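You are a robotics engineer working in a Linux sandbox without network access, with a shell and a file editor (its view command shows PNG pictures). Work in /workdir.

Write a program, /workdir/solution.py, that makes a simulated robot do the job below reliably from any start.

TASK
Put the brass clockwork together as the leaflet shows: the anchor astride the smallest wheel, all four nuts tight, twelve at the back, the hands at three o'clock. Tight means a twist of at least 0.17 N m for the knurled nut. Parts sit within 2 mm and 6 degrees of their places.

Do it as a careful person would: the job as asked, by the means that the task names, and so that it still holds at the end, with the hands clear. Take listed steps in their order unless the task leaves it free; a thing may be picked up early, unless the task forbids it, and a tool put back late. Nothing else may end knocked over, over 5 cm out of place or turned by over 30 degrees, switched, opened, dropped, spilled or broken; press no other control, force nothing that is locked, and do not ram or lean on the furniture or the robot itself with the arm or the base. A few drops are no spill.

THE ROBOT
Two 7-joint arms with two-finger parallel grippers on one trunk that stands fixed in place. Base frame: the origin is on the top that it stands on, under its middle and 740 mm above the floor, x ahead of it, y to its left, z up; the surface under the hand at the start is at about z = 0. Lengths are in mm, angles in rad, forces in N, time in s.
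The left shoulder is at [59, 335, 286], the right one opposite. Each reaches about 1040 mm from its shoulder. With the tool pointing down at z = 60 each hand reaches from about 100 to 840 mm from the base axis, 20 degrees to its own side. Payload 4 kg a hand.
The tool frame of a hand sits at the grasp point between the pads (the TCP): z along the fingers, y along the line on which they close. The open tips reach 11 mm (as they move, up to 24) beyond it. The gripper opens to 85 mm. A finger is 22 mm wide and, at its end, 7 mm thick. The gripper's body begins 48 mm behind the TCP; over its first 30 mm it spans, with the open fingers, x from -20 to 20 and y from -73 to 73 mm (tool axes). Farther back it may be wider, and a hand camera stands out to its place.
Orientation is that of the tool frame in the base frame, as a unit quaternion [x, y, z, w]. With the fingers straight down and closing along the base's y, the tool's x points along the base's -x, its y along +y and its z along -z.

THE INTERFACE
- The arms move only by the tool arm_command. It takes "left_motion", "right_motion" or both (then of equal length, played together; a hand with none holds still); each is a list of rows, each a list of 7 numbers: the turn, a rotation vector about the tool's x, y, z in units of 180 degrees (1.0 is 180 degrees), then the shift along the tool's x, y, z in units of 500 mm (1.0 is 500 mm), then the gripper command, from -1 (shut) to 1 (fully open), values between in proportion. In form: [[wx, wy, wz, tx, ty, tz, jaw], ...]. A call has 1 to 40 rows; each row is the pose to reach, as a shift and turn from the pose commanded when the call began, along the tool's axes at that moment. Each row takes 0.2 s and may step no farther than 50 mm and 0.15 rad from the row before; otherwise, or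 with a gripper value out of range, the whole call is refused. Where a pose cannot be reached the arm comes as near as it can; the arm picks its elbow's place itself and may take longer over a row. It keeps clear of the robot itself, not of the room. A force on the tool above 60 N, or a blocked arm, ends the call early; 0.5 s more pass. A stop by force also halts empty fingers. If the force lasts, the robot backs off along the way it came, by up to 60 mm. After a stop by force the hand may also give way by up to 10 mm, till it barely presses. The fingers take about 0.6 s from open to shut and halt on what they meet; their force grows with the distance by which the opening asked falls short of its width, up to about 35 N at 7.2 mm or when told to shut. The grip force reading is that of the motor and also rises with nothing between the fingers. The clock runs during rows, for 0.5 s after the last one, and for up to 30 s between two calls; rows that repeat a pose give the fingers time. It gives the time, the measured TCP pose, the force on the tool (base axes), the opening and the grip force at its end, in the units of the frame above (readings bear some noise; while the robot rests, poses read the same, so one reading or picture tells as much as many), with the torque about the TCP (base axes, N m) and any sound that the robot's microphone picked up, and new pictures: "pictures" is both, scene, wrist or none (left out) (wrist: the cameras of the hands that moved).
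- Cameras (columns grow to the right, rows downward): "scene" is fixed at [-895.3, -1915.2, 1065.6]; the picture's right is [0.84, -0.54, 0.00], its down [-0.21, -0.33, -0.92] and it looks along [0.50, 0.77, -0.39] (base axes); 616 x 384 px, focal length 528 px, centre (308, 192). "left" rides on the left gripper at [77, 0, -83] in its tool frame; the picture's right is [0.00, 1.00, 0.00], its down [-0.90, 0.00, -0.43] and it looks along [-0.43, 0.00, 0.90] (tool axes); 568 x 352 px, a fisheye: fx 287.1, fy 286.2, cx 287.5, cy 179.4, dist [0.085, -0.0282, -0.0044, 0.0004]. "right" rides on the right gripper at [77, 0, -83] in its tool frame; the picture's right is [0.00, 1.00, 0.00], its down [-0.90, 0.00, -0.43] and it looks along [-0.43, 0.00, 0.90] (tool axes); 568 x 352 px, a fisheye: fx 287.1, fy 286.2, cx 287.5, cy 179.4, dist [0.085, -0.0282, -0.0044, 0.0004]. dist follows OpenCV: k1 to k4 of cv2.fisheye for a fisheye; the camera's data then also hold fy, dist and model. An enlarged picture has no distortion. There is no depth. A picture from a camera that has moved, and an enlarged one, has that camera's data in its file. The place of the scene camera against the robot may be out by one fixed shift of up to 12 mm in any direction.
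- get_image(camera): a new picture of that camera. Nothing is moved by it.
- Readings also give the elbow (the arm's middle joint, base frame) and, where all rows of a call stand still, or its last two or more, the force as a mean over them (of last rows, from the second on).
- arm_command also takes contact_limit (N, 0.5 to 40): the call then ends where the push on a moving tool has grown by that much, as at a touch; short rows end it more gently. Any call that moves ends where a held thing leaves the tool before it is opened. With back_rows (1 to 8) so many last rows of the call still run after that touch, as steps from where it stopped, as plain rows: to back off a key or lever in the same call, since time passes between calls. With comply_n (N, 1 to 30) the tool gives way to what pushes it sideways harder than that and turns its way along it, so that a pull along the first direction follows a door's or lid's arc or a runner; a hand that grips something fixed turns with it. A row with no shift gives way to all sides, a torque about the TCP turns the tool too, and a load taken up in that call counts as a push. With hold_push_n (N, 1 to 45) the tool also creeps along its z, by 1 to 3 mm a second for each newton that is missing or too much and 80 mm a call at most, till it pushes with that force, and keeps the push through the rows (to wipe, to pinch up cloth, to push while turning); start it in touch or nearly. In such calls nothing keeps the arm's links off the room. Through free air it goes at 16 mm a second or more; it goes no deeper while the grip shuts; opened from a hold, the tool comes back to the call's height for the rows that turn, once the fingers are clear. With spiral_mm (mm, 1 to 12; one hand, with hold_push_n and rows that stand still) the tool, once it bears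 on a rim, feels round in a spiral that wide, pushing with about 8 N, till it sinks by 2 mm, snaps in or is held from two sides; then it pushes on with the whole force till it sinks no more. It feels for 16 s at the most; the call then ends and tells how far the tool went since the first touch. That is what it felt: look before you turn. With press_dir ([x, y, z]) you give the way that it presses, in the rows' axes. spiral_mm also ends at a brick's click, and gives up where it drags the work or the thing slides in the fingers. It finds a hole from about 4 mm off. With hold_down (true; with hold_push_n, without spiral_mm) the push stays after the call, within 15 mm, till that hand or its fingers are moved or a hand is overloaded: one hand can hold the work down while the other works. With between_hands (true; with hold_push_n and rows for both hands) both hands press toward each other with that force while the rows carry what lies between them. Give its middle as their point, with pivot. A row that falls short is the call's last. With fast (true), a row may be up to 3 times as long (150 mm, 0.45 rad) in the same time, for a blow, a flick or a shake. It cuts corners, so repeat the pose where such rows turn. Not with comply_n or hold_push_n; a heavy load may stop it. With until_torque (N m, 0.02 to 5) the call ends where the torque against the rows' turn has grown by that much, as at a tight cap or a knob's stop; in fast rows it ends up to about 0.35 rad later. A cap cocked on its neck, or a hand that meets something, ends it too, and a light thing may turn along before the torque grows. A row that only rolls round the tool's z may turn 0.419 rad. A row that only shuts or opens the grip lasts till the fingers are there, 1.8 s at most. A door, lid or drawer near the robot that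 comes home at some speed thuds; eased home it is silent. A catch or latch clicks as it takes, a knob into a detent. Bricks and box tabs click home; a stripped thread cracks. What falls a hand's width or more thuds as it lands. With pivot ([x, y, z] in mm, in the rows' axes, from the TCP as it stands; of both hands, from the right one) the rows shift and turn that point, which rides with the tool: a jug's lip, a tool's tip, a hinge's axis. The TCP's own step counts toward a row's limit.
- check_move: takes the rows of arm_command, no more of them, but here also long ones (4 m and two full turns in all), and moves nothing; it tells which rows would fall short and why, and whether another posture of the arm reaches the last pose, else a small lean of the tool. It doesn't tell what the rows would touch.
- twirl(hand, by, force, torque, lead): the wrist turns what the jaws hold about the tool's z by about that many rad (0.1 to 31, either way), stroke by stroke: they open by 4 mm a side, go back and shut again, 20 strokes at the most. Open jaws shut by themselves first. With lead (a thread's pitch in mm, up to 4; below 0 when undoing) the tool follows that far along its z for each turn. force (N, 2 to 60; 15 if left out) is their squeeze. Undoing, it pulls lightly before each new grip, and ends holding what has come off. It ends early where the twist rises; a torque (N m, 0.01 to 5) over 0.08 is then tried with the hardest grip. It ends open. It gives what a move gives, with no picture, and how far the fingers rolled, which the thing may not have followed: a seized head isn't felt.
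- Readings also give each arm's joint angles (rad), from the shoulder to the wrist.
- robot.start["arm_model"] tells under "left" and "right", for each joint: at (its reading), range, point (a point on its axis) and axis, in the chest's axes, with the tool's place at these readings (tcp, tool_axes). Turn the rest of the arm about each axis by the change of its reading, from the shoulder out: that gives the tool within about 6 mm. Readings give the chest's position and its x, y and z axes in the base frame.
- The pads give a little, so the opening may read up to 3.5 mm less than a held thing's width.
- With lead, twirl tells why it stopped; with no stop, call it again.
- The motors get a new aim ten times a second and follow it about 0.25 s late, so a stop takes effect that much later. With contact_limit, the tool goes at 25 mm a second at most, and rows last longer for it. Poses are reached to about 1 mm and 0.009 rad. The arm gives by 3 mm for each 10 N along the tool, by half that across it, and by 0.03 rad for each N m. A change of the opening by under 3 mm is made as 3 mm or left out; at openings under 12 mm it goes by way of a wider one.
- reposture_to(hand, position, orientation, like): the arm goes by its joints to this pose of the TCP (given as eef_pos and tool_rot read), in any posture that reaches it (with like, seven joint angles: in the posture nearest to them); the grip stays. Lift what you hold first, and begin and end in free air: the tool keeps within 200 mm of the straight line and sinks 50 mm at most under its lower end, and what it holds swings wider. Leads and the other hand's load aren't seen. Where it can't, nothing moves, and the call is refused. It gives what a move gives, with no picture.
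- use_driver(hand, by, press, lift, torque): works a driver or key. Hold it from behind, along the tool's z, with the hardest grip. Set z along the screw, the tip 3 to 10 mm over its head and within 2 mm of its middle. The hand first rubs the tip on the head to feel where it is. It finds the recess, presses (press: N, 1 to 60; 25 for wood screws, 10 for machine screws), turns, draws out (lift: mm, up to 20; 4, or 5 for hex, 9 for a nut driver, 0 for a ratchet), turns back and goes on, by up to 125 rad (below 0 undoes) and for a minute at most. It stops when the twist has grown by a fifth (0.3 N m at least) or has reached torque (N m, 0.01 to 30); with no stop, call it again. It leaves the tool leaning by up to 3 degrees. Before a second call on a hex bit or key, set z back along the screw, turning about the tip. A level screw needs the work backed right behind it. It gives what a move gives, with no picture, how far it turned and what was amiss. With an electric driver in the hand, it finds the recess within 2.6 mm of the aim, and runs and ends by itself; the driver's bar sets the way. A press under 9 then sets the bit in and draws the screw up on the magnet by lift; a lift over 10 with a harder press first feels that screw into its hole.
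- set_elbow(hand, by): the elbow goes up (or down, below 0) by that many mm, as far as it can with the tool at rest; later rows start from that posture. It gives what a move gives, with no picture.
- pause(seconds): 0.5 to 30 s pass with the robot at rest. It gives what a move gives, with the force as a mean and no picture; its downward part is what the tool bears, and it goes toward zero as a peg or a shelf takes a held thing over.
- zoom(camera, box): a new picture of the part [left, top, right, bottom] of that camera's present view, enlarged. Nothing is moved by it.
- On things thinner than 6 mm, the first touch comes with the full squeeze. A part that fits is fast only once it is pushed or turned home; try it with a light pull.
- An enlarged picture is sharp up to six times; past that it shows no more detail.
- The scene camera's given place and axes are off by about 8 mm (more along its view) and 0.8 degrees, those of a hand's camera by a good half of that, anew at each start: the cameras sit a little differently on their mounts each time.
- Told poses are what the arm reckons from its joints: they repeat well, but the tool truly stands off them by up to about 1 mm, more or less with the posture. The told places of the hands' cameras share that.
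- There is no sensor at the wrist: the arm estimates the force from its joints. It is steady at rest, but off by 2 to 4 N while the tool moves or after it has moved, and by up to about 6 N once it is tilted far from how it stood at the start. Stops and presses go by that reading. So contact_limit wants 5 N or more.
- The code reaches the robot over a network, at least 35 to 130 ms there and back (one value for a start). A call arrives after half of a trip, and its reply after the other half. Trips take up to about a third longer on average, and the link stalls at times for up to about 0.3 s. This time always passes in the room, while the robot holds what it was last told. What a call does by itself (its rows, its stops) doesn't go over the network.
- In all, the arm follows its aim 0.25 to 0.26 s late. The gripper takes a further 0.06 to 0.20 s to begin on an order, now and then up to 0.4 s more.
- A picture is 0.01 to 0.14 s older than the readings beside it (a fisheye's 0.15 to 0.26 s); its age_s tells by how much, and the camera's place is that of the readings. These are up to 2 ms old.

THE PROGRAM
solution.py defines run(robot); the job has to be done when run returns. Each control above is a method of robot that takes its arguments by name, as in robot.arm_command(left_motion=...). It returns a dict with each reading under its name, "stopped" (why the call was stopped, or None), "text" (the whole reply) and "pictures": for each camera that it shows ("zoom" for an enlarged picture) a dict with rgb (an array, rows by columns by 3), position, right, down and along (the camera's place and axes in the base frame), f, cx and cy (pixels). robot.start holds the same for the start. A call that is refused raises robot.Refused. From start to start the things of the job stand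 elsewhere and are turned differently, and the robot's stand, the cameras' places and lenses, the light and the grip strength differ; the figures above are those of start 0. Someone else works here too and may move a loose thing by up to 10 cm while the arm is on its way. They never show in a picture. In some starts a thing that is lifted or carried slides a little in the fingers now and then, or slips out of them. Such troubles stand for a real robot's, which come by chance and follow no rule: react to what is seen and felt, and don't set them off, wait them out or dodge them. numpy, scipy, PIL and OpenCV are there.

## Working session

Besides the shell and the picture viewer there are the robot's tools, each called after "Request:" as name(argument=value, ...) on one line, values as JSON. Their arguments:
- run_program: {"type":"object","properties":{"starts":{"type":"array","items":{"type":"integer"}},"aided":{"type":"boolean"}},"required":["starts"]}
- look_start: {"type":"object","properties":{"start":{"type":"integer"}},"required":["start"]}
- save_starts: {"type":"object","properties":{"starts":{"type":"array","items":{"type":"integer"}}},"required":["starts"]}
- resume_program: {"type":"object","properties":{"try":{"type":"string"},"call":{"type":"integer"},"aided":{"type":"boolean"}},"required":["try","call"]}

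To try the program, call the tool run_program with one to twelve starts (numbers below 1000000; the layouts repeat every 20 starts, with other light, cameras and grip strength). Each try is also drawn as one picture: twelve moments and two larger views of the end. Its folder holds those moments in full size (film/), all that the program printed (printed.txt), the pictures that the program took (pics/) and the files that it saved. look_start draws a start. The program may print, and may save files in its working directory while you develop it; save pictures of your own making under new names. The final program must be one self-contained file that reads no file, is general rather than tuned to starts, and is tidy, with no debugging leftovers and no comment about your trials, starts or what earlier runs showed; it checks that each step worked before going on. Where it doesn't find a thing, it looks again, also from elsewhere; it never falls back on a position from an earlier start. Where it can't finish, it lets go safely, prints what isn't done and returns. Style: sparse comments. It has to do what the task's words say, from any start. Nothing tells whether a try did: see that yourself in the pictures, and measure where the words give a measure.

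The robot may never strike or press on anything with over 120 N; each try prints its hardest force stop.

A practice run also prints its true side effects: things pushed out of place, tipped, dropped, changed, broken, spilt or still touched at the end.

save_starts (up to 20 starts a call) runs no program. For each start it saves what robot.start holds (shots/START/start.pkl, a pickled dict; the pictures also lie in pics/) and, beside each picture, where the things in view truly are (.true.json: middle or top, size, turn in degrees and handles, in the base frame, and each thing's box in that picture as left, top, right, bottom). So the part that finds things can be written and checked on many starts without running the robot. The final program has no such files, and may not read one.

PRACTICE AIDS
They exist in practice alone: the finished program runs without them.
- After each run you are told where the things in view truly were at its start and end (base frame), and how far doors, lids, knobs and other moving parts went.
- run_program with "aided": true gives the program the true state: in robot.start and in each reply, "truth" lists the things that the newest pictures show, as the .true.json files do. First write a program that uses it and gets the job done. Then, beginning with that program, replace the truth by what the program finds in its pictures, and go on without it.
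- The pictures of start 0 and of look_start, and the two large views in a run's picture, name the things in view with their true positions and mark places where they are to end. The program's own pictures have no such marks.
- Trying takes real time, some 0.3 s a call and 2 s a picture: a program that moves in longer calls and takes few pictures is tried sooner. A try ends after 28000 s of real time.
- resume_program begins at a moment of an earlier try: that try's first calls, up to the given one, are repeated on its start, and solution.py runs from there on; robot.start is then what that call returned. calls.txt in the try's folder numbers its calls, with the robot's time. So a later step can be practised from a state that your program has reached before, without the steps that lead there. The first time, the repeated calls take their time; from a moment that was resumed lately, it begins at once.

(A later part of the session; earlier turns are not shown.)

```bash
cd /workdir; head -c 29000 src/i_job.py
```

```text
# ---------------------------------------------------------------- the job

THREAD, PITCH, TIGHT = 6.4, 1.0, 0.3
TIME_LIMIT = 7000


class Job(Planner):
    def __init__(self, robot):
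        super().__init__(robot)
        self.steps = leaflet_steps()

    # Looking at parts

    def look_at(self, arm, thing):
        return arm.look(thing.middle, max(45, 1.15 * thing.kind.shape.radius + 8))

    def refine(self, arm, thing, views, T, spread, reach):
        """A fit of the part from the pose T, searching its edges within reach mm."""
        pixels = reach * views[-1].f / norm(views[-1].eye - thing.middle)
        found = fit(views, thing.kind.shape, T, spread, self.backdrop(arm, thing),
                    np.r_[np.geomspace(max(3, pixels), 2.5, 5 if pixels > 6 else 3), 2.5])
        if not thing.kind.period:
            found.T = nudged(T, np.r_[gap(T, found.T)[:3], swing(T[:3, 2], found.T[:3, 2])])
        return found

    def fit_resting(self, arm, thing, views, T, reach):
        """Fits a part in the views, level if it may be, and then sideways in the last one alone."""
        found = self.refine(arm, thing, views, T, (4, 4, 4, 0.08, 0.08, 0.1), reach)
        if abs(found.T[2, 2]) > 0.988:
            level = self.refine(arm, thing, views, levelled(found.T), (4, 4, 2, 1e-4, 1e-4, 0.1), 1)
            found = level if level.share > found.share - 0.05 else found
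        return self.refine(arm, thing, views[-1:], found.T, (0.5, 0.5, 0.05, 1e-4, 1e-4, 0.005), 1) if views[1:] else found

    def examine(self, arm, thing, views, reach=3.0):
        """Refines the pose of a resting part; tells whether it is there."""
        kind = thing.kind
        found = self.fit_resting(arm, thing, views, thing.T, reach)
        if found.share < 0.7 and kind.under and not kind.reversible:
            T = flipped(kind, found.T, views[-1].eye, self.ground(thing.middle))
            over = self.fit_resting(arm, thing, views, T, reach)
            print(f'flip test {found.share:.2f} {over.share:.2f}')  # dev
            found = over if over.share > found.share + 0.1 else found
        presence = views[-1].presence(kind.shape, found.T, self.backdrop(arm, thing))
        print(f'{kind.name}: share {found.share:.2f} presence {presence or -1:.2f} tilt {tilt_of(found.T):.3f} moved', gap(thing.T, found.T) * (1, 1, 1, 1e3, 1e3, 1e3))  # dev
        if found.share < 0.45 or (presence is not None and presence < 0.25):
            return False
        thing.T, thing.score = found.T, max(thing.score, found.share + 0.1)
        if kind is DIAL:
            self.find_twelve(thing, views)
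        return True

    def find_twelve(self, dial, views):
        """Turns the dial's frame so that its y points to the red mark."""
        patch = np.dstack([*np.mgrid[-3:4, 49:58], np.full((7, 9), 3)]).reshape(-1, 3)
        red = np.zeros(4)
        for view, k in itertools.product(views, range(4)):
            uv = view.project(carry(dial.T @ yawed(SQUARE[k]), patch))
            red[k] += (view.sample(view.paints[..., RED], uv[None]) * view.shows(uv)).mean()
        if red.max() > max(0.12, 3 * np.sort(red)[2]):
            dial.T, dial.oriented = dial.T @ yawed(SQUARE[red.argmax()]), True

    def locate(self, kind):
        """A loose part of this kind, looked for until it is found."""
        for again, scale in enumerate((0.8, 0.62, 1)):
            loose = [thing for thing in self.all_of(kind) if not thing.seated]
            if any(thing.score >= SURE for thing in loose) or (loose and (again or self.shake < 1.5)):
                return min(loose, key=lambda thing: norm(thing.middle - self.one(BLOCK).middle) + 1000 * (thing.score < SURE)
                           + 300 * self.shake * self.random.random())
            self.survey([kind], scale)
        raise Setback(f'the {kind.name} is nowhere in sight')

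    def lose(self, thing, why):
        if thing in self.things:
            self.things.remove(thing)
        self.search_near(thing.middle * (1, 1, 0), [thing.kind])
        raise Setback(f'the {thing.kind.name} {why}')

    def take_stock(self, arm, thing):
        """Looks at a part with all that lies round it, then at the part alone; gives that view."""
        self.discover(arm, arm.look(thing.middle, 130))
        if thing in self.things:
            view = self.look_at(arm, thing)
            if self.examine(arm, thing, [view], 5):
                return view
        self.lose(thing, 'is not where it was')

    def gauge(self, arm):
        """Measures how the part sits in the fingers, also after it has slid or swung there; tells whether it could."""
        thing = arm.load
        views = [self.look_at(arm, thing)]
        best = self.refine(arm, thing, views, thing.T, (1, 1, 0.3, 5e-4, 5e-4, 0.03), 1.5)
        plain, about = best.share, pose((0, 0, fingertip(arm.opening) - 6))
        for pitch, slide in itertools.product((0, 0.1, -0.1, 0.25, -0.25, 0.45, -0.45, 0.7, -0.7, 1, -1), (0, 3, 7)):
            T = arm.tool @ about @ pose((0, 0, slide), (0, pitch, 0)) @ inv(about) @ arm.load_in_tool
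            found = self.refine(arm, thing, views, T, (2, 2, 2, 0.05, 0.05, 0.05), 3)
            if found.share > max(best.share + 0.2 * abs(pitch), plain + 0.05):
                best = found
            if best.share > (0.62 if abs(pitch) < 0.3 else 0.5):
                break
        print(f'{thing.kind.name} in hand: share {plain:.2f} {best.share:.2f} moved', gap(arm.load_in_tool, inv(arm.tool) @ best.T) * (1, 1, 1, 1e3, 1e3, 1e3))  # dev
        if best.share > 0.35:
            thing.T, arm.load_in_tool = best.T, inv(arm.tool) @ best.T
        return best.share > 0.35

    def sight_seat(self, arm, step):
        """Measures the host and then the guide itself; gives the shift of the guide on the host."""
        host = self.one(step.host)
        top = carry(host.T, step.seat + step.clear * UP)
        view = arm.look(top, 150 if step.kind is PLATE else 60)
        found = fit_about(5, [view], *host.body, (3, 3, 0.5, 1e-4, 1e-4, 0.02), self.backdrop(arm, host), (14, 8, 5, 3, 2, 2))
        print(f'{host.kind.name}: share {found.share:.2f} moved', gap(host.T, found.T) * (1, 1, 1, 1e3, 1e3, 1e3))  # dev
        if found.share < 0.45:
            self.track_block()
            raise Setback('the block was not where it had been')
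        self.shift_work(found.T @ inv(host.T))
        if step.kind is PLATE:
            return np.eye(4)
        found = fit([arm.look(top - 10 * UP, 25)], step.guide, host.T, (0.4, 0.4, 0.2, 1e-4, 1e-4, 0.002),
                    self.backdrop(arm), (5, 3, 2))
        print(f'guide: share {found.share:.2f} moved', gap(host.T, found.T) * (1, 1, 1, 1e3, 1e3, 1e3))  # dev
        return found.T @ inv(host.T) if found.share > 0.5 else np.eye(4)

    # Taking and putting down

    def stand_off(self, arm, T, offsets):
        """Goes to the first free one of these offsets from T, given along the tool's axes."""
        for offset in offsets:
            P = T @ pose(offset)
            if arm.reaches(P) and self.room(arm, P) > 4 and lowest(arm.hand(P)) > 15:
                return self.travel(arm, P)
        raise Setback('there is no room to look')

    def approach(self, thing, step):
        """Brings a hand before a part, measuring it from two places; gives the plan that holds in the end."""
        far = [(x, y, -z) for z in (90, 140, 60) for x, y in ((-55, 35), (-55, -35), (0, 55), (0, -55), (40, 0), (0, 0))]
        near = [(0, 0, -z) for z in (32, 45, 60, 80)]
        plan, views = self.plan(thing, step), []
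        for _ in range(6):
            arm, grip, last = plan
            T = thing.T @ grip.at
            arm.set_fingers(grip.width + SLACK)
            self.stand_off(arm, T, near if views else far)
            if not views:
                views = [self.take_stock(arm, thing)]
            else:
                views = [views[0], self.look_at(arm, thing)]
                if not self.examine(arm, thing, views):
                    self.lose(thing, 'is not where it was')
            good = norm(gap(T, thing.T @ grip.at)[3:]) < 0.2 and np.isfinite(self.taking(arm, thing, grip, 0))
            if good and last:
                good = thing.oriented and np.isfinite(self.best_goal(arm, thing, grip.held, grip.width, self.seats(step))[0])
            if good and views[1:]:
                return plan
            if not good:
                plan = self.plan(thing, step)
                views = views if plan[0] is arm else []
        raise Setback(f'the {thing.kind.name} gives no steady grip')

    def close_on(self, arm, thing, grip, back):
        """Comes from this far back along the fingers and shuts them; tells whether they hold the thing."""
        T = thing.T @ grip.at
        grazing = tilt_of(thing.T) > 0.1 and lowest([(gripper(grip.width), T)]) < min(lowest([thing.body]), DECK) + 2.5
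        T = shifted(T, 4 * grazing * UP)
        before = T @ pose((0, 0, -back))
        arm.move(before)
        if not arm.send(straight(before, T, 4) + [T] * 2, contact_limit=8) or norm(gap(arm.tool, T)[:3]) < 2.5:
            arm.settle(T, 0.9)
            if grazing:
                T = shifted(T, self.lower(arm, T, -np.arange(1, 10, 0.8), 5) * UP)
            arm.set_fingers(0)
            print('gripped', arm.opening, arm.reading('finger_force'), arm.reading('wrist_force'), gap(arm.tool, T))  # dev
            if grip.width - 6 < arm.opening < grip.width + 2.5:
                miss = (gap(arm.tool, T)[:3] @ T[:3, :3]) * (1, 0, 1)
                on_corners = thing.kind.faces == 6 and arm.opening > grip.width - 0.6
                arm.load, arm.load_width = thing, grip.width
                arm.load_in_tool = pose(miss) @ inv(grip.at if on_corners else grip.held)
                return True
            arm.set_fingers(grip.width + SLACK)
        print('missed', gap(arm.tool, T))  # dev
        arm.mishaps.append(T)
        arm.move(before)
        return False

    def fetch(self, step):
        """Ends with a part for this step held upright and gives the arm."""
        for _ in range(5):
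            thing = self.locate(step.kind)
            if thing.score < SURE or self.shake > 0.5:
                self.take_stock(self.visit(thing.middle, 240), thing)
            arm, grip, last = self.approach(thing, step)
            print(f'grip: {arm.side} last {last} lean {tilt_of(grip.held @ pose(turn=FLIP)):.2f} tool {tilt_of(thing.T @ grip.at @ pose(turn=FLIP)):.2f}')  # dev
            if not self.close_on(arm, thing, grip, max(20, thing.kind.hold[2] - thing.kind.hold[1] + 5)):
                self.withdraw(arm)
                self.lose(thing, 'is not where the fingers went')
            self.withdraw(arm, 30)
            if last:
                return arm
            if self.best_relay(arm, thing, inv(arm.load_in_tool), grip.width, step, self.free_places(thing, step))[1]:
                return self.hand_over(arm, step)
            self.set_aside(arm, step)
        raise Setback(f'the {step.kind.name} does not come to hand')

    def sight_load(self, taker, giver):
        """Measures the part in one hand with the camera of the other; tells whether it could."""
        thing = giver.load
        views, hops = [self.look_at(taker, thing)], [(0, 0, 0), *3 * flat(SQUARE)]
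        found = max((self.refine(taker, thing, views, thing.T @ yawed(spin, hop), (2, 2, 2, 0.03, 0.03, 0.03), 3)
                     for spin, hop in itertools.product((0, 0.26, -0.26, 0.52, -0.52), hops)), key=lambda found: found.share)
        print(f'{thing.kind.name} in the other hand: share {found.share:.2f} moved', gap(np.eye(4), inv(thing.T) @ found.T))  # dev
        if found.share > 0.6:
            thing.T, giver.load_in_tool = found.T, inv(giver.tool) @ found.T
        return found.share > 0.6

    def hand_over(self, giver, step):
        """Passes the held part to the other hand in the air and gives that arm."""
        thing, taker = giver.load, self.other(giver)
        for _ in range(4):
            held = inv(giver.load_in_tool)
            meeting = self.best_meeting(giver, thing, held, giver.load_width, step)[1]
            if not meeting:
                break
            T, grip = meeting
            self.travel(giver, T @ held)
            if self.gauge(giver) and norm(gap(held, inv(giver.load_in_tool))[3:]) > 0.2:
                continue
            taker.set_fingers(grip.width + SLACK)
            self.travel(taker, thing.T @ grip.at @ pose((0, 0, -45)), False)
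            if not self.sight_load(taker, giver):
                break
            if norm(gap(T, thing.T)[3:]) < 0.25 and self.close_on(taker, thing, grip, 25):
                giver.load = None
                giver.set_fingers(giver.load_width + SLACK)
                giver.move(giver.tool @ pose((0, 0, -45)))
                return taker
        raise Setback(f'the {thing.kind.name} cannot be handed over')

    def lower(self, arm, goal, marks, force=6):
        """Goes down onto a goal by the heights above it; gives the height at which it touched or ended."""
        stop = arm.send([shifted(goal, z * UP) for z in marks], contact_limit=force)
        print('lowered', bool(stop), gap(goal, arm.tool), arm.reading('wrist_force'))  # dev
        return arm.tool[2, 3] - goal[2, 3]

    def feel(self, arm, goal):
        """Feels round for the hole from where the part bears; gives the height that is left."""
        arm.send([arm.tool] * 3, hold_push_n=8, spiral_mm=3, press_dir=(-arm.tool[2, :3]).tolist())
        print('felt', gap(goal, arm.tool), arm.reading('wrist_force'), [l for l in arm.readings['text'].split('\n') if not l.startswith(('left', 'right', 'chest', 'time', 'head'))])  # dev
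        return arm.tool[2, 3] - goal[2, 3]

    def let_go(self, arm, thing):
        arm.load = None
        arm.set_fingers(arm.load_width + 9)
        back = arm.tool @ pose((0, 0, -15 if arm.tool[2, 2] < -0.9 else -35))
        arm.follow([arm.tool, back, shifted(back, (thing.kind.hold[2] - thing.kind.hold[1] + 7) * UP)])

    def set_aside(self, arm, step):
        """Puts the held part on a free spot, upright if the grip allows."""
        thing = arm.load
        for _ in range(3):
            held = inv(arm.load_in_tool)
            goal = self.best_rest(arm, thing, held, arm.load_width, *self.free_places(thing, step))[1]
            if goal is None:
                break
            self.travel(arm, shifted(goal @ held, 55 * UP))
            margin = 8 if self.gauge(arm) else 25
            if norm(gap(held, inv(arm.load_in_tool))[3:]) > 0.15:
                continue
            T = goal @ inv(arm.load_in_tool)
            T = shifted(T, max(0, 1 - lowest(arm.hand(T)[:1])) * UP)
            arm.move(shifted(T, margin * UP))
            self.lower(arm, T, np.r_[np.arange(margin - 1, 4, -2), np.arange(4, -4, -0.8)])
            self.let_go(arm, thing)
            if tilt_of(goal) > 0.1 or margin > 8:
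                self.things.remove(thing)
                self.search_near(thing.middle * (1, 1, 0), [thing.kind])
            return
        raise Setback(f'there is no spot for the {thing.kind.name}')

    # The steps

    def insert(self, arm, step):
        """Brings the held part down onto its seat, or a nut onto its thread."""
        thing, seats = arm.load, self.seats(step)
        back = 0 if thing.kind is PLATE else thing.kind.radius + 12
        rise = max(step.clear, STUD_TOP + 4 - seats[0, 2, 3]) + 10
        for _ in range(2):
            held = inv(arm.load_in_tool)
            turning = np.array([0.15 * norm(gap(arm.tool, seat @ held)[3:]) for seat in seats])
            seat = self.best_goal(arm, thing, held, arm.load_width, seats, turning)[1] if held[2, 2] < -0.9 else None
            if seat is None:
                break
            self.stand_off(arm, seat @ held, [(-back, 0, -rise), (0, back, -rise), (0, -back, -rise),
                                              (-back, 0, -rise - 20), (0, 0, -rise - 30)])
            if not self.gauge(arm):
                raise Setback(f'the {thing.kind.name} does not sit in the fingers as it should')
            if norm(gap(held, inv(arm.load_in_tool))[3:]) < 0.08:
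                on_host = inv(self.one(step.host).T) @ seat
                seat = self.sight_seat(arm, step) @ self.one(step.host).T @ on_host
                return self.slide_home(arm, step, seat, rise)
        self.set_aside(arm, step)
        raise Setback(f'the {thing.kind.name} needs another grip')

    def slide_home(self, arm, step, seat, rise):
        T = seat @ inv(arm.load_in_tool)
        arm.follow([arm.tool, shifted(T, rise * UP), shifted(T, (step.clear + 3) * UP)])
        arm.settle(shifted(T, (step.clear + 3) * UP), 0.5)
        marks = np.r_[np.arange(step.clear + 2, step.entry + 2, -4), np.arange(step.entry + 2, step.entry - 4, -1),
                      np.arange(step.entry - 4, 3, -4), np.arange(3, -4, -0.8)]
        home = 3.5 + THREAD * (step.kind is NUT)
        with contextlib.suppress(Slip):
            height = self.lower(arm, T, marks)
            if height > max(home, step.entry - 5):
                height = self.feel(arm, T)
            if home < height < step.entry - 3:
                T = pose(np.r_[arm.tool[:2, 3], T[2, 3]], T[:3, :3])
                height = self.lower(arm, T, marks[marks < height], 12)
            if height > home + 0.7:
                raise Setback(f'the {step.kind.name} does not go home')

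    def sits_right(self, arm, thing, step):
        """Looks at a part on its seat, from a second place if need be; tells whether it sits as it should."""
        seat = min(self.seats(step), key=lambda seat: norm(gap(seat, thing.T)[3:]))
        if step.kind is NUT:
            seat = shifted(seat, max(0, THREAD - step.screwed * PITCH / 2 / PI) * UP)
        expected = pose(seat[:3, 3], levelled(thing.T)[:3, :3])
        for again in (False, True):
            thing.T = expected
            arm = self.visit(thing.middle, 190) if again else arm
            there = self.examine(arm, thing, [self.look_at(arm, thing)])
            miss = gap(seat, thing.T)
            print('confirm', miss)  # dev
            if (there and norm(miss[:2]) < 3 and abs(miss[2]) < 4 and tilt_of(thing.T) < 0.1
                    and (len(step.turns) > 4 or abs(miss[5]) < 0.075)):
                thing.T = pose(np.r_[thing.T[:2, 3], seat[2, 3]], levelled(thing.T)[:3, :3])
                return True
        if not there:
            self.lose(thing, 'is not on its seat')
        return False

    def assemble(self, step):
        arm = next((arm for arm in self.arms if arm.load), None) or self.fetch(step)
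        thing = arm.load
        self.insert(arm, step)
        self.let_go(arm, thing)
        if not self.sits_right(arm, thing, step):
            raise Setback(f'the {thing.kind.name} sits amiss')
        if thing.kind is PLATE:
            thing.T = squared(thing.T, self.one(BLOCK).T)
        thing.seated, step.part = True, thing

    def review(self, step):
        """Makes sure that a part still sits right, and seats it anew if not."""
        if step.part:
            thing, arm = step.part, self.visit(step.part.middle, 190)
            thing.seated, step.part = False, None
            if self.sits_right(arm, thing, step):
                thing.seated, step.part = True, thing
                return
        self.assemble(step)

    def tighten(self, step):
        """Runs a nut that sits on its thread down and twists it tight."""
        nut, grip = step.part, grips(NUT, True)[0]
        seats = self.seats(step)
        offers = [(*self.best_goal(arm, nut, grip.held, grip.width, seats,
                                   np.array([norm(gap(arm.tool, seat @ grip.held) * GRAIN) / 600 for seat in seats])), arm)
                  for arm in self.arms]
        _, seat, arm = min(offers, key=lambda offer: offer[0])
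        if seat is None:
            raise Setback('the nut is out of reach')
        arm.set_fingers(grip.width + 9)
        self.stand_off(arm, seat @ grip.held, [(0, 0, -z) for z in (38, 50, 65)])
        self.make_way(arm, [seat @ yawed(turn) @ grip.held for turn in ROUND[::2]])
        if not self.examine(arm, nut, [self.look_at(arm, nut)]):
            self.track_block()
            raise Setback('the nut is not where it was')
        full = 2 * PI * THREAD / PITCH
        for _ in range(8):
            left = max(0, full - step.screwed)
            nut.T = pose(np.r_[nut.T[:2, 3], seat[2, 3] + left * PITCH / 2 / PI], seat[:3, :3])
            T = pose(carry(nut.T, grip.held[:3, 3]) + 2 * UP, pointing_down(heading(arm.tool[:3, 0])))
            arm.move(T)
            reply = arm.call('twirl', hand=arm.side, by=float(min(16, left + 6)), force=15, lead=PITCH,
                             torque=float(np.interp(step.screwed, (full, full + 12), (TIGHT, 0.7 * TIGHT))))
            print('twirl', reply['fingers rolled'], reply['stopped'], gap(T, arm.tool), arm.reading('joint angles'), [l for l in arm.readings['text'].split('\n') if not l.startswith(('left', 'right', 'chest', 'time', 'head'))])  # dev
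            arm.width = arm.opening
            rolled = reply['fingers rolled']
            step.screwed += rolled
            if 'torque asked for' in (reply['stopped'] or '') and step.screwed > (0.85 if rolled > 1.5 else 0.6) * full:
                nut.T = pose(np.r_[nut.T[:2, 3], seat[2, 3]], seat[:3, :3])
                return self.withdraw(arm, 30)
        raise Setback('the nut does not get tight')

    def sight_block(self, arm):
        """Measures the bare block; tells whether it stands level."""
        block = self.one(BLOCK)
        found = self.fit_block(arm, arm.look(block.middle, 135))
        print(f'block: share {found.share:.2f} moved', gap(block.T, found.T) * (1, 1, 1, 1e3, 1e3, 1e3))  # dev
        if found.share < 0.55:
            self.track_block()
            raise Setback('the block was not where it had been')
        block.T = yawed(heading(found.T[:3, 0]), np.r_[found.T[:2, 3], np.clip(found.T[2, 3], -3, 3)])
        return tilt_of(found.T) < 0.02

    def face_leaflet(self):
        """Turns the bare block until its twelve o'clock side is at the back, where the leaflet stands."""
        block = self.one(BLOCK)

        def turn():
            return wrap(heading(self.wall[0][1][:3, 0]) - heading(block.T[:3, 1])) if self.wall else 0

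        for tries in range(4):
            if abs(turn()) < 0.25 and self.spinning_room(block.T) > 0 and not (tries or self.shake):
                return
            arm = self.visit(block.middle, 320)
            level = self.sight_block(arm)
            self.discover(arm, arm.look(block.middle, 230))
            if abs(turn()) < 0.25 and level and (self.spinning_room(block.T) > 0 or tries == 3):
                return
            self.turn_block(block, *self.plan_turn(block, turn()))
        raise Setback('the block does not come round')

    def turn_block(self, block, arm, grip, way, lift):
        print(f'turn: {arm.side} pins {grip.family} lift {lift}', gap(way[0], way[3])[:2], gap(way[0], way[-1]))  # dev
        arm.set_fingers(grip.width + SLACK)
        self.stand_off(arm, way[0] @ grip.at, [(0, 0, -z) for z in (75, 95)])
        self.make_way(arm, list(way @ grip.at))
        self.sight_block(arm)
        if norm(gap(way[0], block.T) * GRAIN) > 12 or not self.close_on(arm, block, grip, 45):
            raise Setback('the block is not where it was')
        line = pose(gap(way[0] @ grip.at, arm.tool)[:3] + lift * UP) @ way @ grip.at
        try:
            arm.move(line[0])
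            arm.follow([arm.tool, *line[1:]])
        finally:
            arm.load = None
            if not arm.empty:
                self.lower(arm, arm.tool, -np.arange(1, lift + 12, 1.5), 11)
            block.T = yawed(heading(block.T[:3, 0]), np.r_[block.T[:2, 3], way[0, 2, 3]])
            arm.set_fingers(grip.width + SLACK)
            self.withdraw(arm, 60)

    # Keeping on

    def prepare(self):
        if self.one(BLOCK):
            self.track_block()
        else:
            self.get_bearings()
        for arm in self.arms:
            if not arm.calibrated:
                self.calibrate(arm)
        self.survey(KINDS)
        self.home = self.one(BLOCK).middle

    def recover(self, step, attempt):
        """Gets back to a state from which the step can be begun again."""
        for arm in self.arms:
            thing = arm.load
            if thing and arm.empty:
                arm.load = None
                self.things.remove(thing)
                self.withdraw(arm)
                self.search_near(thing.middle * (1, 1, 0), [thing.kind])
            else:
                self.withdraw(arm)
                if thing and attempt % 3 == 0:
                    self.set_aside(arm, step)

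    def persist(self, action, *step, attempts=15):
        """Tries an action until it works, with more variety from try to try."""
        for attempt in range(attempts):
            if self.readings['time'] > TIME_LIMIT:
                raise Setback('time is up')
            self.shake = min(attempt, 5) / 2
            try:
                if attempt:
                    self.recover(next(iter(step), None), attempt)
                return action(*step)
            except (Setback, np.linalg.LinAlgError) as setback:
                print(f'Setback: {setback}')
        raise Setback('too many setbacks')

    def get_ready(self):
        self.persist(self.prepare, attempts=8)
        with contextlib.suppress(Setback):
            self.persist(self.face_leaflet, attempts=6)

    def fasten(self, step):
        if not step.screwed:
            self.review(step)
        self.tighten(step)

    def do(self, step):
        """Does a step; the anchor is looked at once more before the plate covers it."""
        if step.kind is PLATE:
            self.persist(self.review, next(earlier for earlier in self.steps if earlier.kind is ANCHOR))
        self.persist(self.fasten if step.kind is NUT else self.assemble, step)
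        step.done = True

    def stand_down(self):
        """Puts down what is still held and takes both hands clear of the work."""
        step = next((step for step in self.steps if not step.done), None)
        for arm in self.arms:
            with contextlib.suppress(Setback):
                self.withdraw(arm)
                if arm.load:
                    self.set_aside(arm, step)
            with contextlib.suppress(Setback):
                if arm.load and not arm.empty:
                    self.lower(arm, arm.tool, -np.arange(2, lowest(arm.hand()) + 4, 2))
                    self.let_go(arm, arm.load)
            arm.load = None
            with contextlib.suppress(Setback):
                self.withdraw(arm, 60)
                if lowest(arm.hand()) < 200:
                    self.travel(arm, next(self.perches(arm), arm.tool))


def run(robot):
    job = Job(robot)
    try:
        job.get_ready()
        for step in job.steps:
            job.do(step)
    except Setback as setback:
        print(f'Giving up: {setback}')
    job.stand_down()
    undone = [step.kind.name for step in job.steps if not step.done]
    print('Not done: ' + ', '.join(undone) if undone else 'The clockwork is together.')
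```

```bash
cd /workdir; cat src/g_bench.py
```

```text
# ---------------------------------------------------------------- knowing the bench and getting about on it

class Bench:
    """Both arms and what they have seen so far."""

    def __init__(self, robot):
        self.readings = dict(robot.start)
        self.arms = [Arm(robot, self.readings, side) for side in ('left', 'right')]
        self.things, self.outline, self.wall, self.home = [], None, [], None
        self.random, self.shake = np.random.default_rng(0), 0.0

    def other(self, arm):
        return self.arms[arm is self.arms[0]]

    def all_of(self, kind):
        return [thing for thing in self.things if thing.kind is kind]

    def one(self, kind):
        return next(iter(self.all_of(kind)), None)

    def wanted(self, kinds):
        """The kinds, once for each thing that has not been made out for sure."""
        return [kind for kind in kinds for _ in range(kind.count - sum(t.score >= SURE for t in self.all_of(kind)))]

    def bodies(self, *without):
        return [thing.body for thing in self.things if thing not in without]

    def fixed(self, without=None):
        return [(POLE, np.eye(4))] + [(COLUMN, pose(arm.base)) for arm in self.arms if arm is not without] + self.wall

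    def tall(self, arm):
        """What this arm's hand has to keep well clear of."""
        return self.fixed() + [(SHOULDER, pose(self.other(arm).base))]

    def backdrop(self, arm, *without):
        """All that may show in this arm's pictures."""
        other = self.other(arm)
        return self.bodies(*without) + self.fixed() + other.limbs() + other.hand()[:1] + arm.limbs()

    def on_table(self, point):
        """Distance from the table's edge, below zero beyond it."""
        return cv2.pointPolygonTest(self.outline, (float(point[0]), float(point[1])), True)

    def ground(self, point):
        """Height of what a thing lying here would rest on."""
        plate = self.one(PLATE)
        supports = [(plate, TOP)] if plate and plate.seated else []
        supports += [(self.one(TRAY), 8), (self.one(BLOCK), DECK)]
        supports += [(self.one(REST), 6)] if self.wanted([PLATE]) else []
        for thing, level in supports:
            if thing and (np.abs(carry(inv(thing.T), point)[:2]) < thing.kind.shape.high[:2]).all():
                return level
        return 0

    # Moving

    def room(self, arm, T):
        """Clearance of the arm at a pose, less a reserve towards the tall things."""
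        hand = arm.hand(T)
        return min(clearance(hand, self.bodies(arm.load)), clearance(hand, self.tall(arm), 40) - 10,
                   clearance(arm.limbs(T), self.fixed(arm)))

    def elbow_room(self, arm, line, T=None):
        """Clearance of an arm along a line of poses from the other one, as it stands or at T."""
        other = self.other(arm)
        rival = other.limbs(T) + other.hand(T)
        return min(clearance(arm.hand(P) + arm.limbs(P), rival, 120) for P in line[::-2])

    def passable(self, arm, line):
        floor = min(70, lowest(arm.hand(line[0])), lowest(arm.hand(line[-1]))) - 3
        needed = min(10, self.room(arm, line[0]) - 1, self.room(arm, line[-1]) - 1)
        return (all(lowest(arm.hand(T)) > floor for T in line[1:])
                and all(self.room(arm, T) > needed for T in line[1:]))

    def travel(self, arm, goal, yielding=True):
        """Takes the hand to a pose through free air; the other arm makes way if it has to."""
        for legs in arm.routes(goal, self.random) if self.room(arm, goal) > 0 else ():
            line = [arm.tool] + [T for _, leg in legs for T in leg]
            if not self.passable(arm, line):
                continue
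            if yielding and self.make_way(arm, line):
                yielding = False
            if self.elbow_room(arm, line) > min(12, self.elbow_room(arm, line[:1]) - 1):
                for by_joints, leg in legs:
                    arm.sweep(leg) if by_joints else arm.move(leg[-1])
                return
        raise Setback(f'no free way for the {arm.side} arm')

    def make_way(self, arm, line):
        return self.elbow_room(arm, line) < 60 and self.park(self.other(arm), [arm.tool, *line])

    def perches(self, arm):
        """Free poses high up round the arm's base, the handiest first."""
        spots = sorted(itertools.product(np.arange(-0.6, 2.6, 0.15), (190, 310, 480)),
                       key=lambda spot: abs(spot[0] - 0.6) + abs(spot[1] - 310) / 150)
        poses = (arm.from_polar([arm.sign * azimuth, radius, 320, 0, 0, 0]) for azimuth, radius in spots)
        return (T for T in poses if self.room(arm, T) > 12)

    def park(self, arm, line):
        """Lifts the arm away, clear of a line of the other hand's poses; tells whether it moved."""
        other, offers = self.other(arm), []
        for T in self.perches(arm):
            offers.append((self.elbow_room(other, line, T) + self.room(arm, T) - 30, T))
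            if offers[-1][0] > 85:
                break
        for room, T in sorted(offers, key=lambda offer: -offer[0])[:4]:
            if room > self.elbow_room(other, line):
                with contextlib.suppress(Setback):
                    self.travel(arm, T, False)
                    return True
        return False

    def withdraw(self, arm, least=0):
        """Lifts the hand straight up until it is clear of everything."""
        T = arm.tool
        for rise in range(0, 160, 8):
            above = shifted(arm.tool, rise * UP)
            if rise > 64 and not arm.reaches(above):
                break
            T = above
            if rise >= least and lowest(arm.hand(T)) > 60 and clearance(arm.hand(T), self.bodies(arm.load)) > 10:
                break
        if T[2, 3] > arm.tool[2, 3] + 1:
            arm.move(T)

    def viewpoints(self, arm, point, distance):
        """Free poses from which the camera sees a point, the handiest first."""
        azimuth, now = heading(point - arm.base), arm.polar(arm.tool)
        ways = np.array(list(itertools.product(np.arange(-2.4, 2.5, 0.4), (0, -0.25, 0.25), (0, -0.25, 0.25, -0.5, -0.75))))
        poses = [arm.gaze(point, pointing_down(azimuth + roll, carry(yawed(azimuth), (side, out, 0))), distance)
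                 for roll, side, out in ways]
        costs = arm.strain(poses) + 3 * norm(ways[:, 1:], axis=1) + 0.2 * np.abs(ways[:, 0] - now[3])
        costs += self.shake * self.random.random(len(costs))
        return (poses[k] for k in np.argsort(costs) if np.isfinite(costs[k]) and self.room(arm, poses[k]) > 15)

    def visit(self, point, distance):
        """Brings the camera of a free hand over the point and gives its arm."""
        for arm in sorted(self.arms, key=lambda arm: (arm.load is not None, abs(norm((point - arm.base)[:2]) - 420))):
            for T in itertools.islice(self.viewpoints(arm, point, distance), 3):
                try:
                    self.travel(arm, T)
                    return arm
                except Slip:
                    raise
                except Setback as setback:
                    print(f'Viewpoint given up: {setback}')
        raise Setback('no viewpoint is free')

    # Looking

    def discover(self, arm, view, kinds=KINDS):
        """Brings the loose things up to date with a view and adds the missing ones that it shows."""
        for thing in self.things:
            if thing.kind is BLOCK or thing.seated or any(thing is arm.load for arm in self.arms):
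                continue
            others = self.backdrop(arm, thing)
            presence = view.presence(*thing.body, others)
            if presence is None or unit(view.eye - thing.middle)[2] < 0.55:
                continue
            found = fit([view], *thing.body, (2, 2, 0.1, 1e-3, 1e-3, 0.03 if thing.kind.period else 1e-3), others, (5, 3, 2))
            if presence < 0.2:
                thing.score = 0
            elif found.share > 0.5 and thing.score >= SURE:
                thing.T = found.T
            elif thing.kind in PARTS:
                thing.score = max(0.4, 0.8 * min(thing.score, SURE))
        if self.wanted(kinds):
            doubtful = [thing for thing in self.things if thing.score < SURE]
            search = Search(view, self.backdrop(arm, *doubtful), self.ground, self.on_table)
            for group in ((BLOCK,), (TRAY, PLATE, DIAL), (REST,), PARTS):
                for thing in search.find(self.wanted([kind for kind in group if kind in kinds])):
                    self.admit(thing)
        self.things = [thing for thing in self.things if thing.score]

    def admit(self, new):
        """Takes in a find unless better ones leave no room for it."""
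        if new.kind not in PARTS:
            new.score = 1.0
        rivals = [old for old in self.things if old.score < SURE and norm(old.middle - new.middle) < 20]
        if any(old.score > new.score for old in rivals):
            return
        for old in rivals:
            self.things.remove(old)
            if old.kind is new.kind:
                old.T, old.score, old.oriented = new.T, new.score, new.oriented
                new = old
        self.things.append(new)
        if len(self.all_of(new.kind)) > new.kind.count:
            self.things.remove(min(self.all_of(new.kind), key=lambda thing: thing.score))

    def widen_outline(self, view):
        """Grows the table's outline by the large green patches of a view."""
        green = ((view.paints[..., TABLE] > 0.8) & view.downward).astype(np.uint8)
        green = cv2.morphologyEx(cv2.morphologyEx(green, cv2.MORPH_OPEN, np.ones((3, 3))), cv2.MORPH_CLOSE, np.ones((5, 5)))
        patches = cv2.findContours(green, cv2.RETR_EXTERNAL, cv2.CHAIN_APPROX_NONE)[0]
        points = [view.onto(patch[:, 0].astype(float), 0)[:, :2] for patch in patches if cv2.contourArea(patch) > 2500]
        if self.outline is not None:
            points.append(self.outline[:, 0])
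        if points:
            self.outline = cv2.convexHull(np.vstack(points).astype(np.float32))

    def get_bearings(self):
        """Finds the table, the leaflet and the block from high up."""
        for arm in self.arms:
            arm.balance_colours(arm.look_wide())
        for step in range(8):
            views = [(arm, arm.look_wide()) for arm in self.arms]
            for arm, view in views:
                self.widen_outline(view)
            foot = None if self.wall else find_leaflet([view for _, view in views], self.on_table)
            if foot is not None:
                self.wall = [(LEAFLET, foot @ LEAFLET_LEAN), (WALL, foot)]
            for arm, view in views:
                self.discover(arm, view, [BLOCK])
            if self.wall and self.one(BLOCK):
                return
            for arm in self.arms:
                azimuth = arm.sign * (-0.35, -0.1)[step % 2]
                with contextlib.suppress(Setback):
                    self.travel(arm, arm.from_polar([azimuth, 300 + 40 * step, 380, arm.sign * (step % 4 - 1.5), 0, 0]))
        if not self.one(BLOCK):
            raise Setback('the block is nowhere in sight')

    def fit_block(self, arm, view):
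        """Fits the bare block, also which way round it stands."""
        block = self.one(BLOCK)
        settings = (6, 6, 6, 0.02, 0.02, 0.03), self.backdrop(arm, block)
        found = fit_about(12, [view], *block.body, *settings, (20, 14, 8, 5, 3, 2, 2))
        pins = Shape(sum(map(pin, PINS), []))
        turns = [found.T @ yawed(turn) for turn in SQUARE]
        shares = [fit([view], pins, T, (1, 1, 1, 1e-3, 1e-3, 1e-3), settings[1], (4, 2)).share for T in turns]
        return fit([view], BLOCK.shape, turns[np.argmax(shares)], *settings, (5, 3, 2, 2))

    def calibrate(self, arm):
        """Finds how the camera sits on the hand from views of the block on several sides."""
        block = self.one(BLOCK)
        offers, taken, sightings = list(itertools.islice(self.viewpoints(arm, block.middle, 290), 90)), [], []
        for _ in range(6 if offers else 0):
            taken.append(max(offers, key=lambda T: min((norm(gap(T, P)[3:] * (2, 2, 1)) for P in taken), default=0)))
        taken.sort(key=lambda T: -arm.polar(T)[3] * arm.polar(arm.tool)[3])
        for T, distance in zip(taken, itertools.cycle((310, 215))):
            nearer = arm.gaze(block.middle, T[:3, :3], distance)
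            try:
                self.travel(arm, nearer if arm.reaches(nearer) and self.room(arm, nearer) > 15 else T)
            except Setback:
                continue
            view = arm.look(block.middle, 135)
            found = self.fit_block(arm, view)
            print(f'calibrate {arm.side} share {found.share:.2f}', gap(block.T, found.T) * (1, 1, 1, 1e3, 1e3, 1e3))  # dev
            if found.share > 0.55:
                sightings.append((view.camera @ inv(arm.mount), inv(view.camera) @ found.T, found.info))
                arm.mount, block.T, miss = solve_mount(sightings)
        if len(sightings) < 4 or miss > 10:
            raise Setback(f'the {arm.side} camera did not see the block well enough')
        arm.calibrated = True
        print(arm.side, gap(np.eye(4), arm.mount) * [1, 1, 1, 1e3, 1e3, 1e3], miss)  # dev

    def survey(self, kinds, scale=1.0):
        """Looks over the table patch by patch until all things of these kinds are made out."""
        spots = [np.array([x, y, 0]) for x in np.arange(130, 900, 315 * scale) for y in np.arange(-560, 620, 350 * scale)]
        spots = [spot for spot in spots if self.on_table(spot) > -60]
        spots.sort(key=lambda spot: (norm(spot - self.one(BLOCK).middle) > 420, spot[1] < 0, spot[0]))
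        for spot in spots:
            if not self.wanted(kinds):
                return
            with contextlib.suppress(Setback):
                arm = self.visit(spot + self.random.normal(0, 20 * self.shake, 3) * (1, 1, 0), 430 * scale)
                view = arm.look(spot, 265 * scale)
                self.widen_outline(view)
                self.discover(arm, view)

    def search_near(self, point, kinds):
        """Looks for wanted things round a point, from two sides if need be."""
        for distance in (260, 340):
            if self.wanted(kinds):
                arm = self.visit(point + self.random.normal(0, 15, 3) * (1, 1, 0), distance)
                self.discover(arm, arm.look(point, 0.6 * distance))

    def shift_work(self, shift):
        """Notes that the block, with all that is seated on it, stands elsewhere than thought."""
        for thing in self.things:
            if thing.seated or thing.kind is BLOCK:
                thing.T = shift @ thing.T

    def track_block(self):
        """Finds the block anew after it has been moved."""
        block = self.one(BLOCK)
        work = [block] + [thing for thing in self.things if thing.seated]
        for distance in (380, 430, 330):
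            spot = block.middle + self.random.normal(0, 20, 3) * (1, 1, 0)
            arm = self.visit(spot, distance)
            search = Search(arm.look(spot, 245), self.backdrop(arm, *work), lambda point: 0, self.on_table)
            for found in search.find([BLOCK]):
                return self.shift_work(squared(found.T, block.T) @ inv(block.T))
        raise Setback('the block is not in sight')
```

```bash
cd /workdir; cat devtail.py x_main.py; cat mock.py; cat q11.py q18.py; cat mk_all lg sb; ls cks; nproc; free -g
```

```text
# ---- dev hooks
import pickle as _pk, time as _time, traceback as _tb
np.set_printoptions(precision=2, suppress=True, linewidth=200)
_B = [None]; _N = [0]
def _log(*a):
    t = _B[0].arms[0].readings['time'] if _B[0] else 0
    with open('log.txt', 'a') as f:
        f.write(f'{t:6.1f} {_time.time() - _T0:5.0f} ' + ' '.join(str(x) for x in a) + '\n')
_T0 = _time.time()
_say = print
print = _log
_init = Bench.__init__
def _i(self, robot):
    _init(self, robot); _B[0] = self
Bench.__init__ = _i
_zoom = Arm.zoom
def _z(self, box):
    picture = self.robot.zoom(camera=self.side, box=[float(x) for x in box])['pictures']['zoom']
    b = _B[0]; _N[0] += 1
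    import sys
    who = [f.name for f in _tb.extract_stack()[:-1] if f.name not in ('look', 'look_wide', 'look_at', '<listcomp>')][-1]
    d = dict(picture={**picture, 'rgb': cv2.imencode('.png', picture['rgb'])[1]}, side=self.side, who=who, readings={k: v for k, v in self.readings.items() if k not in ('pictures', 'truth')},
             arms=[(a.mount, a.gains, a.width, b.things.index(a.load) if a.load in b.things else None, a.load_in_tool) for a in b.arms],
             things=[(t.kind.name, t.T, t.seated) for t in b.things], scores=[t.score for t in b.things], outline=b.outline, wall=b.wall[1][1] if b.wall else None)
    _pk.dump(d, open(f'v{_N[0]:03d}.pkl', 'wb'))
    _log(f'   [v{_N[0]:03d} {who} {self.side}]')
    return View(picture, told_camera(picture) @ self.mount, self.gains, self.hand()[:1])
Arm.zoom = _z
def show(b):
    for t in b.things:
        print(f'  {t.kind.name:13s}', t.middle.round(1), 'yaw %.0f tilt %.0f' % (np.degrees(heading(t.T[:3, 0])), np.degrees(tilt_of(t.T))), 'score %.2f' % getattr(t, 'score', 0))
def checkpoint(b, name):
    _pk.dump(dict(arms=[(a.mount, a.gains, a.width, b.things.index(a.load) if a.load in b.things else None, a.load_in_tool, a.camera_in_tool) for a in b.arms],
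                  things=[(t.kind.name, t.T, t.seated, t.oriented) for t in b.things], outline=b.outline, wall=b.wall[1][1], arm_model=b.arms[0].robot.start['arm_model'],
                  pictures={a.side: {**a.lens, 'rgb': np.zeros(a.lens['rgb'].shape[:2] + (0,))} for a in b.arms},
                  steps=[b.things.index(s.part) if s.part in b.things else None for s in b.steps], scores=[t.score for t in b.things],
                  widths=[a.load_width for a in b.arms], state=[(s.screwed, s.done) for s in b.steps]), open(f'ck_{name}.pkl', 'wb'))
    print(f'== checkpoint {name} after call {_C[0]}')
_C = [0]
class _Count:
    def __init__(s, r): s._r = r; s.start = r.start; s.Refused = r.Refused
    def __getattr__(s, n):
        f = getattr(s._r, n)
        def g(**k):
            _C[0] += 1
            return f(**k)
        return g
def restore(robot, blob):
    d = _pk.loads(blob); robot.start = dict(robot.start); robot.start['arm_model'] = d['arm_model']; robot.start['pictures'] = d['pictures']
    b = Job(robot); K = {k.name: k for k in [*PARTS, BLOCK, TRAY, REST]}
    for name, T, seated, oriented in d['things']:
        t = Thing(K[name], T); t.seated, t.oriented = seated, oriented; b.things.append(t)
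    for a, (m, g, w, l, H, c) in zip(b.arms, d['arms']):
        a.mount, a.gains, a.width, a.load, a.load_in_tool, a.camera_in_tool = m, g, w, (None if l is None else b.things[l]), H, c
    b.outline = d['outline']; b.wall = [(LEAFLET, d['wall'] @ LEAFLET_LEAN), (WALL, d['wall'])]
    for s, k in zip(b.steps, d['steps']): s.part = None if k is None else b.things[k]
    for t, x in zip(b.things, d.get('scores', ())): t.score = x
    for a, x in zip(b.arms, d.get('widths', ())): a.load_width = x
    for s, x in zip(b.steps, d.get('state', ())): s.screwed, s.done = x
    b.home = b.one(BLOCK).middle
    return b
_send = Arm.send
def _s(self, poses, **options):
    start = self.tool
    stop = _send(self, poses, **options)
    if stop and not options:
        _log('   !!', self.side, stop, '| from', self.polar(start), 'to', self.polar(poses[-1]), 'got', self.polar(self.tool), 'joints', self.reading('joint angles'), 'elbow', self.reading('elbow'),
             'model elbow', self.joints(self.tool)[0].round(), self.readings['text'][:200].replace('\n', ' '))
    return stop
Arm.send = _s
_call = Arm.call
def _c(self, name, **a):
    try:
        return _call(self, name, **a)
    except Refusal as e:
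        _log('   !!', self.side, e, self.polar(self.tool), a.get('position')); raise
Arm.call = _c
_move = Arm.move
def _m(self, goal):
    g0 = gap(self.tool, goal)
    _move(self, goal)
    if VERBOSE: _log('      move', g0 * [1, 1, 1, 1e3, 1e3, 1e3], '->', gap(self.tool, goal) * [1, 1, 1, 1e3, 1e3, 1e3])
Arm.move = _m
VERBOSE = False

def run(robot):
    robot = _Count(robot)
    try:
        if BLOB:
            b = restore(robot, BLOB); _C[0] = CALLS
        else:
            b = Job(robot)
            b.persist(b.prepare, attempts=8)
            show(b)
            checkpoint(b, 'S')
        try:
            if not any(s.done for s in b.steps):
                with contextlib.suppress(Setback):
                    b.persist(b.face_leaflet, attempts=6)
            for n, step in enumerate(b.steps[:LAST]):
                if not step.done and n not in SKIP:
                    checkpoint(b, n)
                    b.do(step)
            checkpoint(b, LAST)
            _say('ALL DONE')
        except Setback as e:
            print('Giving up', e); _say('GAVE UP', step.kind.name, e)
        b.stand_down()
    except Exception:
        print(_tb.format_exc()); _say(_tb.format_exc()[-100:])
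"""kinematic mock with perfect vision: mock.py ck.pkl [slip rate] [seed]"""
from dev import *
import dev, sys, time, traceback
LOG=[]
def quiet(*a): LOG.append(' '.join(map(str,a)))
dev.print=quiet
def put(arm,T):
    R=arm.readings; s=arm.side
    R[s+'_eef_pos']=T[:3,3].copy(); R[s+'_tool_rot']=Rotation.from_matrix(T[:3,:3]).as_quat()
    R[s+'_joint angles']=arm.posture(T); R[s+'_elbow']=arm.joints(T)[0]
def call(self,name,**a):
    R=self.readings; s=self.side; reply={'stopped':None,'fingers rolled':16}
    if name=='arm_command':
        rows=a[s+'_motion']; start=self.tool
        P=[start@pose(np.array(r[3:6])*500,np.array(r[:3])*PI) for r in rows]
        for T in P:
            sp=norm(self.joints(T)[1]-self.shoulder)
            if not 235<sp<731: quiet('!! out of reach',s,round(sp),self.polar(T)); break
        put(self,P[-1]); w=(rows[-1][6]+1)*42.5
        R[s+'_grip_width']=w if w>1 else getattr(self,'mock_width',0)
        R['time']+=0.2*len(rows)+0.5
    elif name=='reposture_to':
        j=np.array(R[s+'_joint angles']); put(self,pose(a['position'],Rotation.from_quat(a['orientation']).as_matrix()))
        R['time']+=1+3*np.abs(j-R[s+'_joint angles']).max()
    elif name=='twirl': reply['stopped']='torque asked for'
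    if self.load:
        self.load.T=self.tool@self.load_in_tool
        if self.empty: raise Slip('slip')
    return reply
Arm.call=call
Arm.look=lambda *a:None
def stance_list(kind):
    if kind in WHEELS:
        lv=kind.flip[2,3]/2-1.5; R=kind.radius
        lean=np.arctan2(lv,R-6) if kind is not WHEELS[0] else 0
        return [0,lean,lean,PI-np.arctan2(47-lv,R-6),PI]
    return {ANCHOR:[0,PI/2,PI/2,PI/2,1.12,2.34],PILLAR:[0,PI/2,PI/2],NUT:[0,0,PI/2],HOUR:[0,0,PI],MINUTE:[0,0,PI]}.get(kind,[0])
class Mock(Job):
    rate=0; limbo=None
    def land(self,thing,tilt,spread):
        k=thing.kind; c=thing.middle*(1,1,0)
        for n in range(400):
            T=yawed(self.rnd.uniform(0,7))@pose(turn=(0,tilt,0))@yawed(self.rnd.uniform(0,7) if k is not ANCHOR else self.rnd.choice([2.3,-2.3,2.62,-2.62]) if tilt==PI/2 else 0)
            p=c+self.rnd.normal(0,spread+n/4,3)*(1,1,0)
            T=shifted(T,p-carry(T,k.shape.middle)*(1,1,0)+(min(8,self.ground(p))+0.3-lowest([(k.shape,T)]))*UP)
            if self.on_table(p)>40 and clearance([(k.shape,T)],self.bodies(thing)+self.fixed(),1)>0.1: break
        t=Thing(k,T); t.oriented=True; self.limbo.append(t); quiet('landed',k.name,t.middle.round(),'tilt %.2f'%tilt)
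    def discover(self,arm,view,kinds=None):
        self.things+=self.limbo; self.limbo=[]
    def examine(self,arm,thing,views,reach=3): thing.oriented=True; thing.score=1; return True
    def gauge(self,arm): return True
    def sight_load(self,a,b): return True
    def sight_seat(self,arm,step): return np.eye(4)
    def sight_block(self,arm): return True
    def lower(self,arm,goal,marks,force=6):
        h=6.4 if arm.load and arm.load.kind is NUT and goal[2,3]>60 else 0
        if not arm.load and force==5: h=-4.5
        arm.move(shifted(goal,h*UP)); return h
    def close_on(self,arm,thing,grip,back):
        arm.mock_width=grip.width-1
        ok=super().close_on(arm,thing,grip,back)
        if self.other(arm).load: quiet('handed over',thing.kind.name,thing.middle.round())
        elif ok and thing.kind is not BLOCK and self.rnd.random()<self.rate:
            self.withdraw(arm,30); self.land(thing,self.rnd.choice(stance_list(thing.kind)),30); arm.readings[arm.side+'_grip_width']=0; raise Slip('slip')
        return ok
    def let_go(self,arm,thing):
        super().let_go(arm,thing)
        if tilt_of(thing.T)>0.1:
            quiet('tipped at %.2f'%tilt_of(thing.T))
            k=thing.kind; self.land(thing,stance_list(k)[1] if k in WHEELS+[ANCHOR,PILLAR] else 0 if tilt_of(thing.T)<1.15 else PI/2,8)
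def load(ck):
    n=int(os.path.dirname(ck).split('start')[-1].split('_')[0]); d=loadr(ck)
    b=Mock(Fake(n)); b.limbo=[]
    for name,T,seated,oriented in d['things']:
        t=Thing(KINDS_[name],T); t.seated,t.oriented=seated,True; b.things.append(t)
    for k in b.wanted([k for k in KINDS if k in PARTS]):
        t=[t for t in tt.things(n%20) if k.name in t['name']][0]; T=yawed(np.radians(t['yaw']))
        if t['tilt']>80: T=yawed(-2.77+PI/2+PI)@pose(turn=(0,PI/2,0))@yawed(-2.62)
        b.things.append(Thing(k,shifted(T,t['centre']-carry(T,k.shape.middle))))
    for t in b.things:
        if t.kind is TRAY and n==76: t.T=yawed(0.07,(300,-15,0))
        if t.kind is TRAY and n==77: t.T=yawed(2.15,(836,87,0))
    b.outline=d['outline']; b.wall=[(LEAFLET,d['wall']@LEAFLET_LEAN),(WALL,d['wall'])]
    for a in b.arms: put(a,a.tool)
    b.home=b.one(BLOCK).middle
    return b
def play(ck,rate=0,seed=0):
    b=load(ck); b.rate=rate; b.rnd=np.random.default_rng(seed); LOG.clear(); t0=time.time(); end='done'; step=None
    try:
        with contextlib.suppress(Setback): b.persist(b.face_leaflet,attempts=2)
        for n,step in enumerate(b.steps):
            quiet('==',n); b.persist(b.assemble,step,attempts=8)
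            if step.kind is NUT: step.screwed=30; b.persist(b.tighten,step,attempts=2)
            step.done=True
    except Setback as e: end='FAILED '+step.kind.name
    except Exception: end=traceback.format_exc()
    b.stand_down()
    return b,end,time.time()-t0
if __name__=='__main__':
    rate=float(os.environ.get('RATE',0)); seed=int(os.environ.get('SEED',0))
    for ck in sys.argv[1:]:
        b,end,t=play(ck,rate,seed)
        print('##',ck,end,'cpu %.0f sim %.0f'%(t,b.readings['time']),'relays',sum('last False' in l for l in LOG),flush=True)
        last=None; n=''
        for l in LOG:
            if l.startswith('=='): n=l
            if os.environ.get('V') or (l.startswith(('Setback','!!','View','tipped','handed')) and 'slip' not in l and l!=last): print('   ',n if 'n' in dir() else '',l[:130])
            if l.startswith(('Setback','View')): last=l
from mock import *
import builtins
P=builtins.print
t0=time.time()
for k in PARTS:
    t0=time.time(); n=len(grips(k,False)); P(k.name,n,'%.1f s'%(time.time()-t0))
b=load('runs/027_start107/ck_4.pkl'); b.rnd=np.random.default_rng(0); step=b.steps[4]; thing=b.one(ANCHOR)
for s in b.steps[:4]: b.one(s.kind).seated=True
t0=time.time()
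try: b.persist(b.assemble,step,attempts=2)
except Setback as e: P(e)
P('\n'.join(LOG)); P(time.time()-t0)
"""drop a kind in each stance at random places and see whether the mock gets it seated"""
from mock import *
import builtins
P=builtins.print
kind=KINDS_[sys.argv[1]]; N=int(sys.argv[2]); cks=['060','103','106','113','69','110']
for seed in range(int(os.environ.get('S0',0)),N):
    ck=['60','103','106','113','69','110','115'][seed%7]
    b=load(f'cks/start{ck}/ck_S.pkl'); b.rnd=np.random.default_rng(seed); LOG.clear()
    k=next(n for n,s in enumerate(b.steps) if s.kind is kind); step=b.steps[k]
    for s in b.steps[:k]:
        t=next(t for t in b.all_of(s.kind) if not t.seated); t.T=b.seats(s)[0]; t.seated=True; s.part=t
    thing=b.one(kind); b.things=[t for t in b.things if t.kind is not kind]
    if seed%2: thing.T=shifted(thing.T,(b.one(BLOCK).middle-thing.middle)*b.rnd.uniform(0,0.7))
    tilts=stance_list(kind)[1:]; tilt=tilts[seed%len(tilts)]
    b.land(thing,tilt,40); b.discover(None,None); t0=time.time(); end='ok'
    try: b.persist(b.assemble,step,attempts=5)
    except Setback as e: end='FAILED'
    P(seed,ck,end,'cpu %.0f'%(time.time()-t0),' | '.join(l.replace('grip: ','').replace('last ','').replace(kind.name+' ','')[:44] for l in LOG if l.startswith(('landed','grip:','handed','Setb','!!')))[:330],flush=True)
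#!/bin/bash
# mock on all checkpoints in cks/, two at a time
ls -d ${@:-cks/*}| sed 's#$#/ck_S.pkl#' | xargs -P2 -n1 sh -c 'timeout 280 python mock.py $0 > /tmp/m_$(basename $(dirname $0)).txt 2>&1 || echo "## $0 TIMEOUT" > /tmp/m_$(basename $(dirname $0)).txt'
for d in $(ls -d ${@:-cks/*}); do grep -v ' turn: ' /tmp/m_$(basename $d).txt | cut -c1-130 | uniq | head -${N:-7}; done
#!/bin/bash
# lg run [from-checkpoint]: short log
d=$(ls -d /workdir/runs/$1*|head -1); sed -n "/${2:-.}/,\$p" $d/log.txt | grep -v -E ' move |\[v[0-9]' | cut -c1-${W:-170}
#!/bin/bash
# sb run: setbacks per start
for d in /workdir/runs/$1*; do echo "## $(basename $d) $(tail -1 $d/log.txt | cut -c1-13)"; awk '/== checkpoint/{c=$5} /Setback: |!!|Error|given up/{$1="";$2=""; print "  ["c"]" substr($0,2,'${W:-70}')}' $d/log.txt | uniq -c | sed 's/^ *1  / /;s/^ */ /' | head -${N:-12}; done
start102
start103
start105
start106
start107
start108
start110
start113
start114
start115
start116
start117
start60
start61
start62
start63
start64
start65
start66
start67
start68
start69
start70
start71
start73
start74
start75
start76
start78
start79
start87
start91
start92
2
               total        used        free      shared  buff/cache   available
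Mem:               3           0           3           0           0           3
Swap:              0           0           0
```

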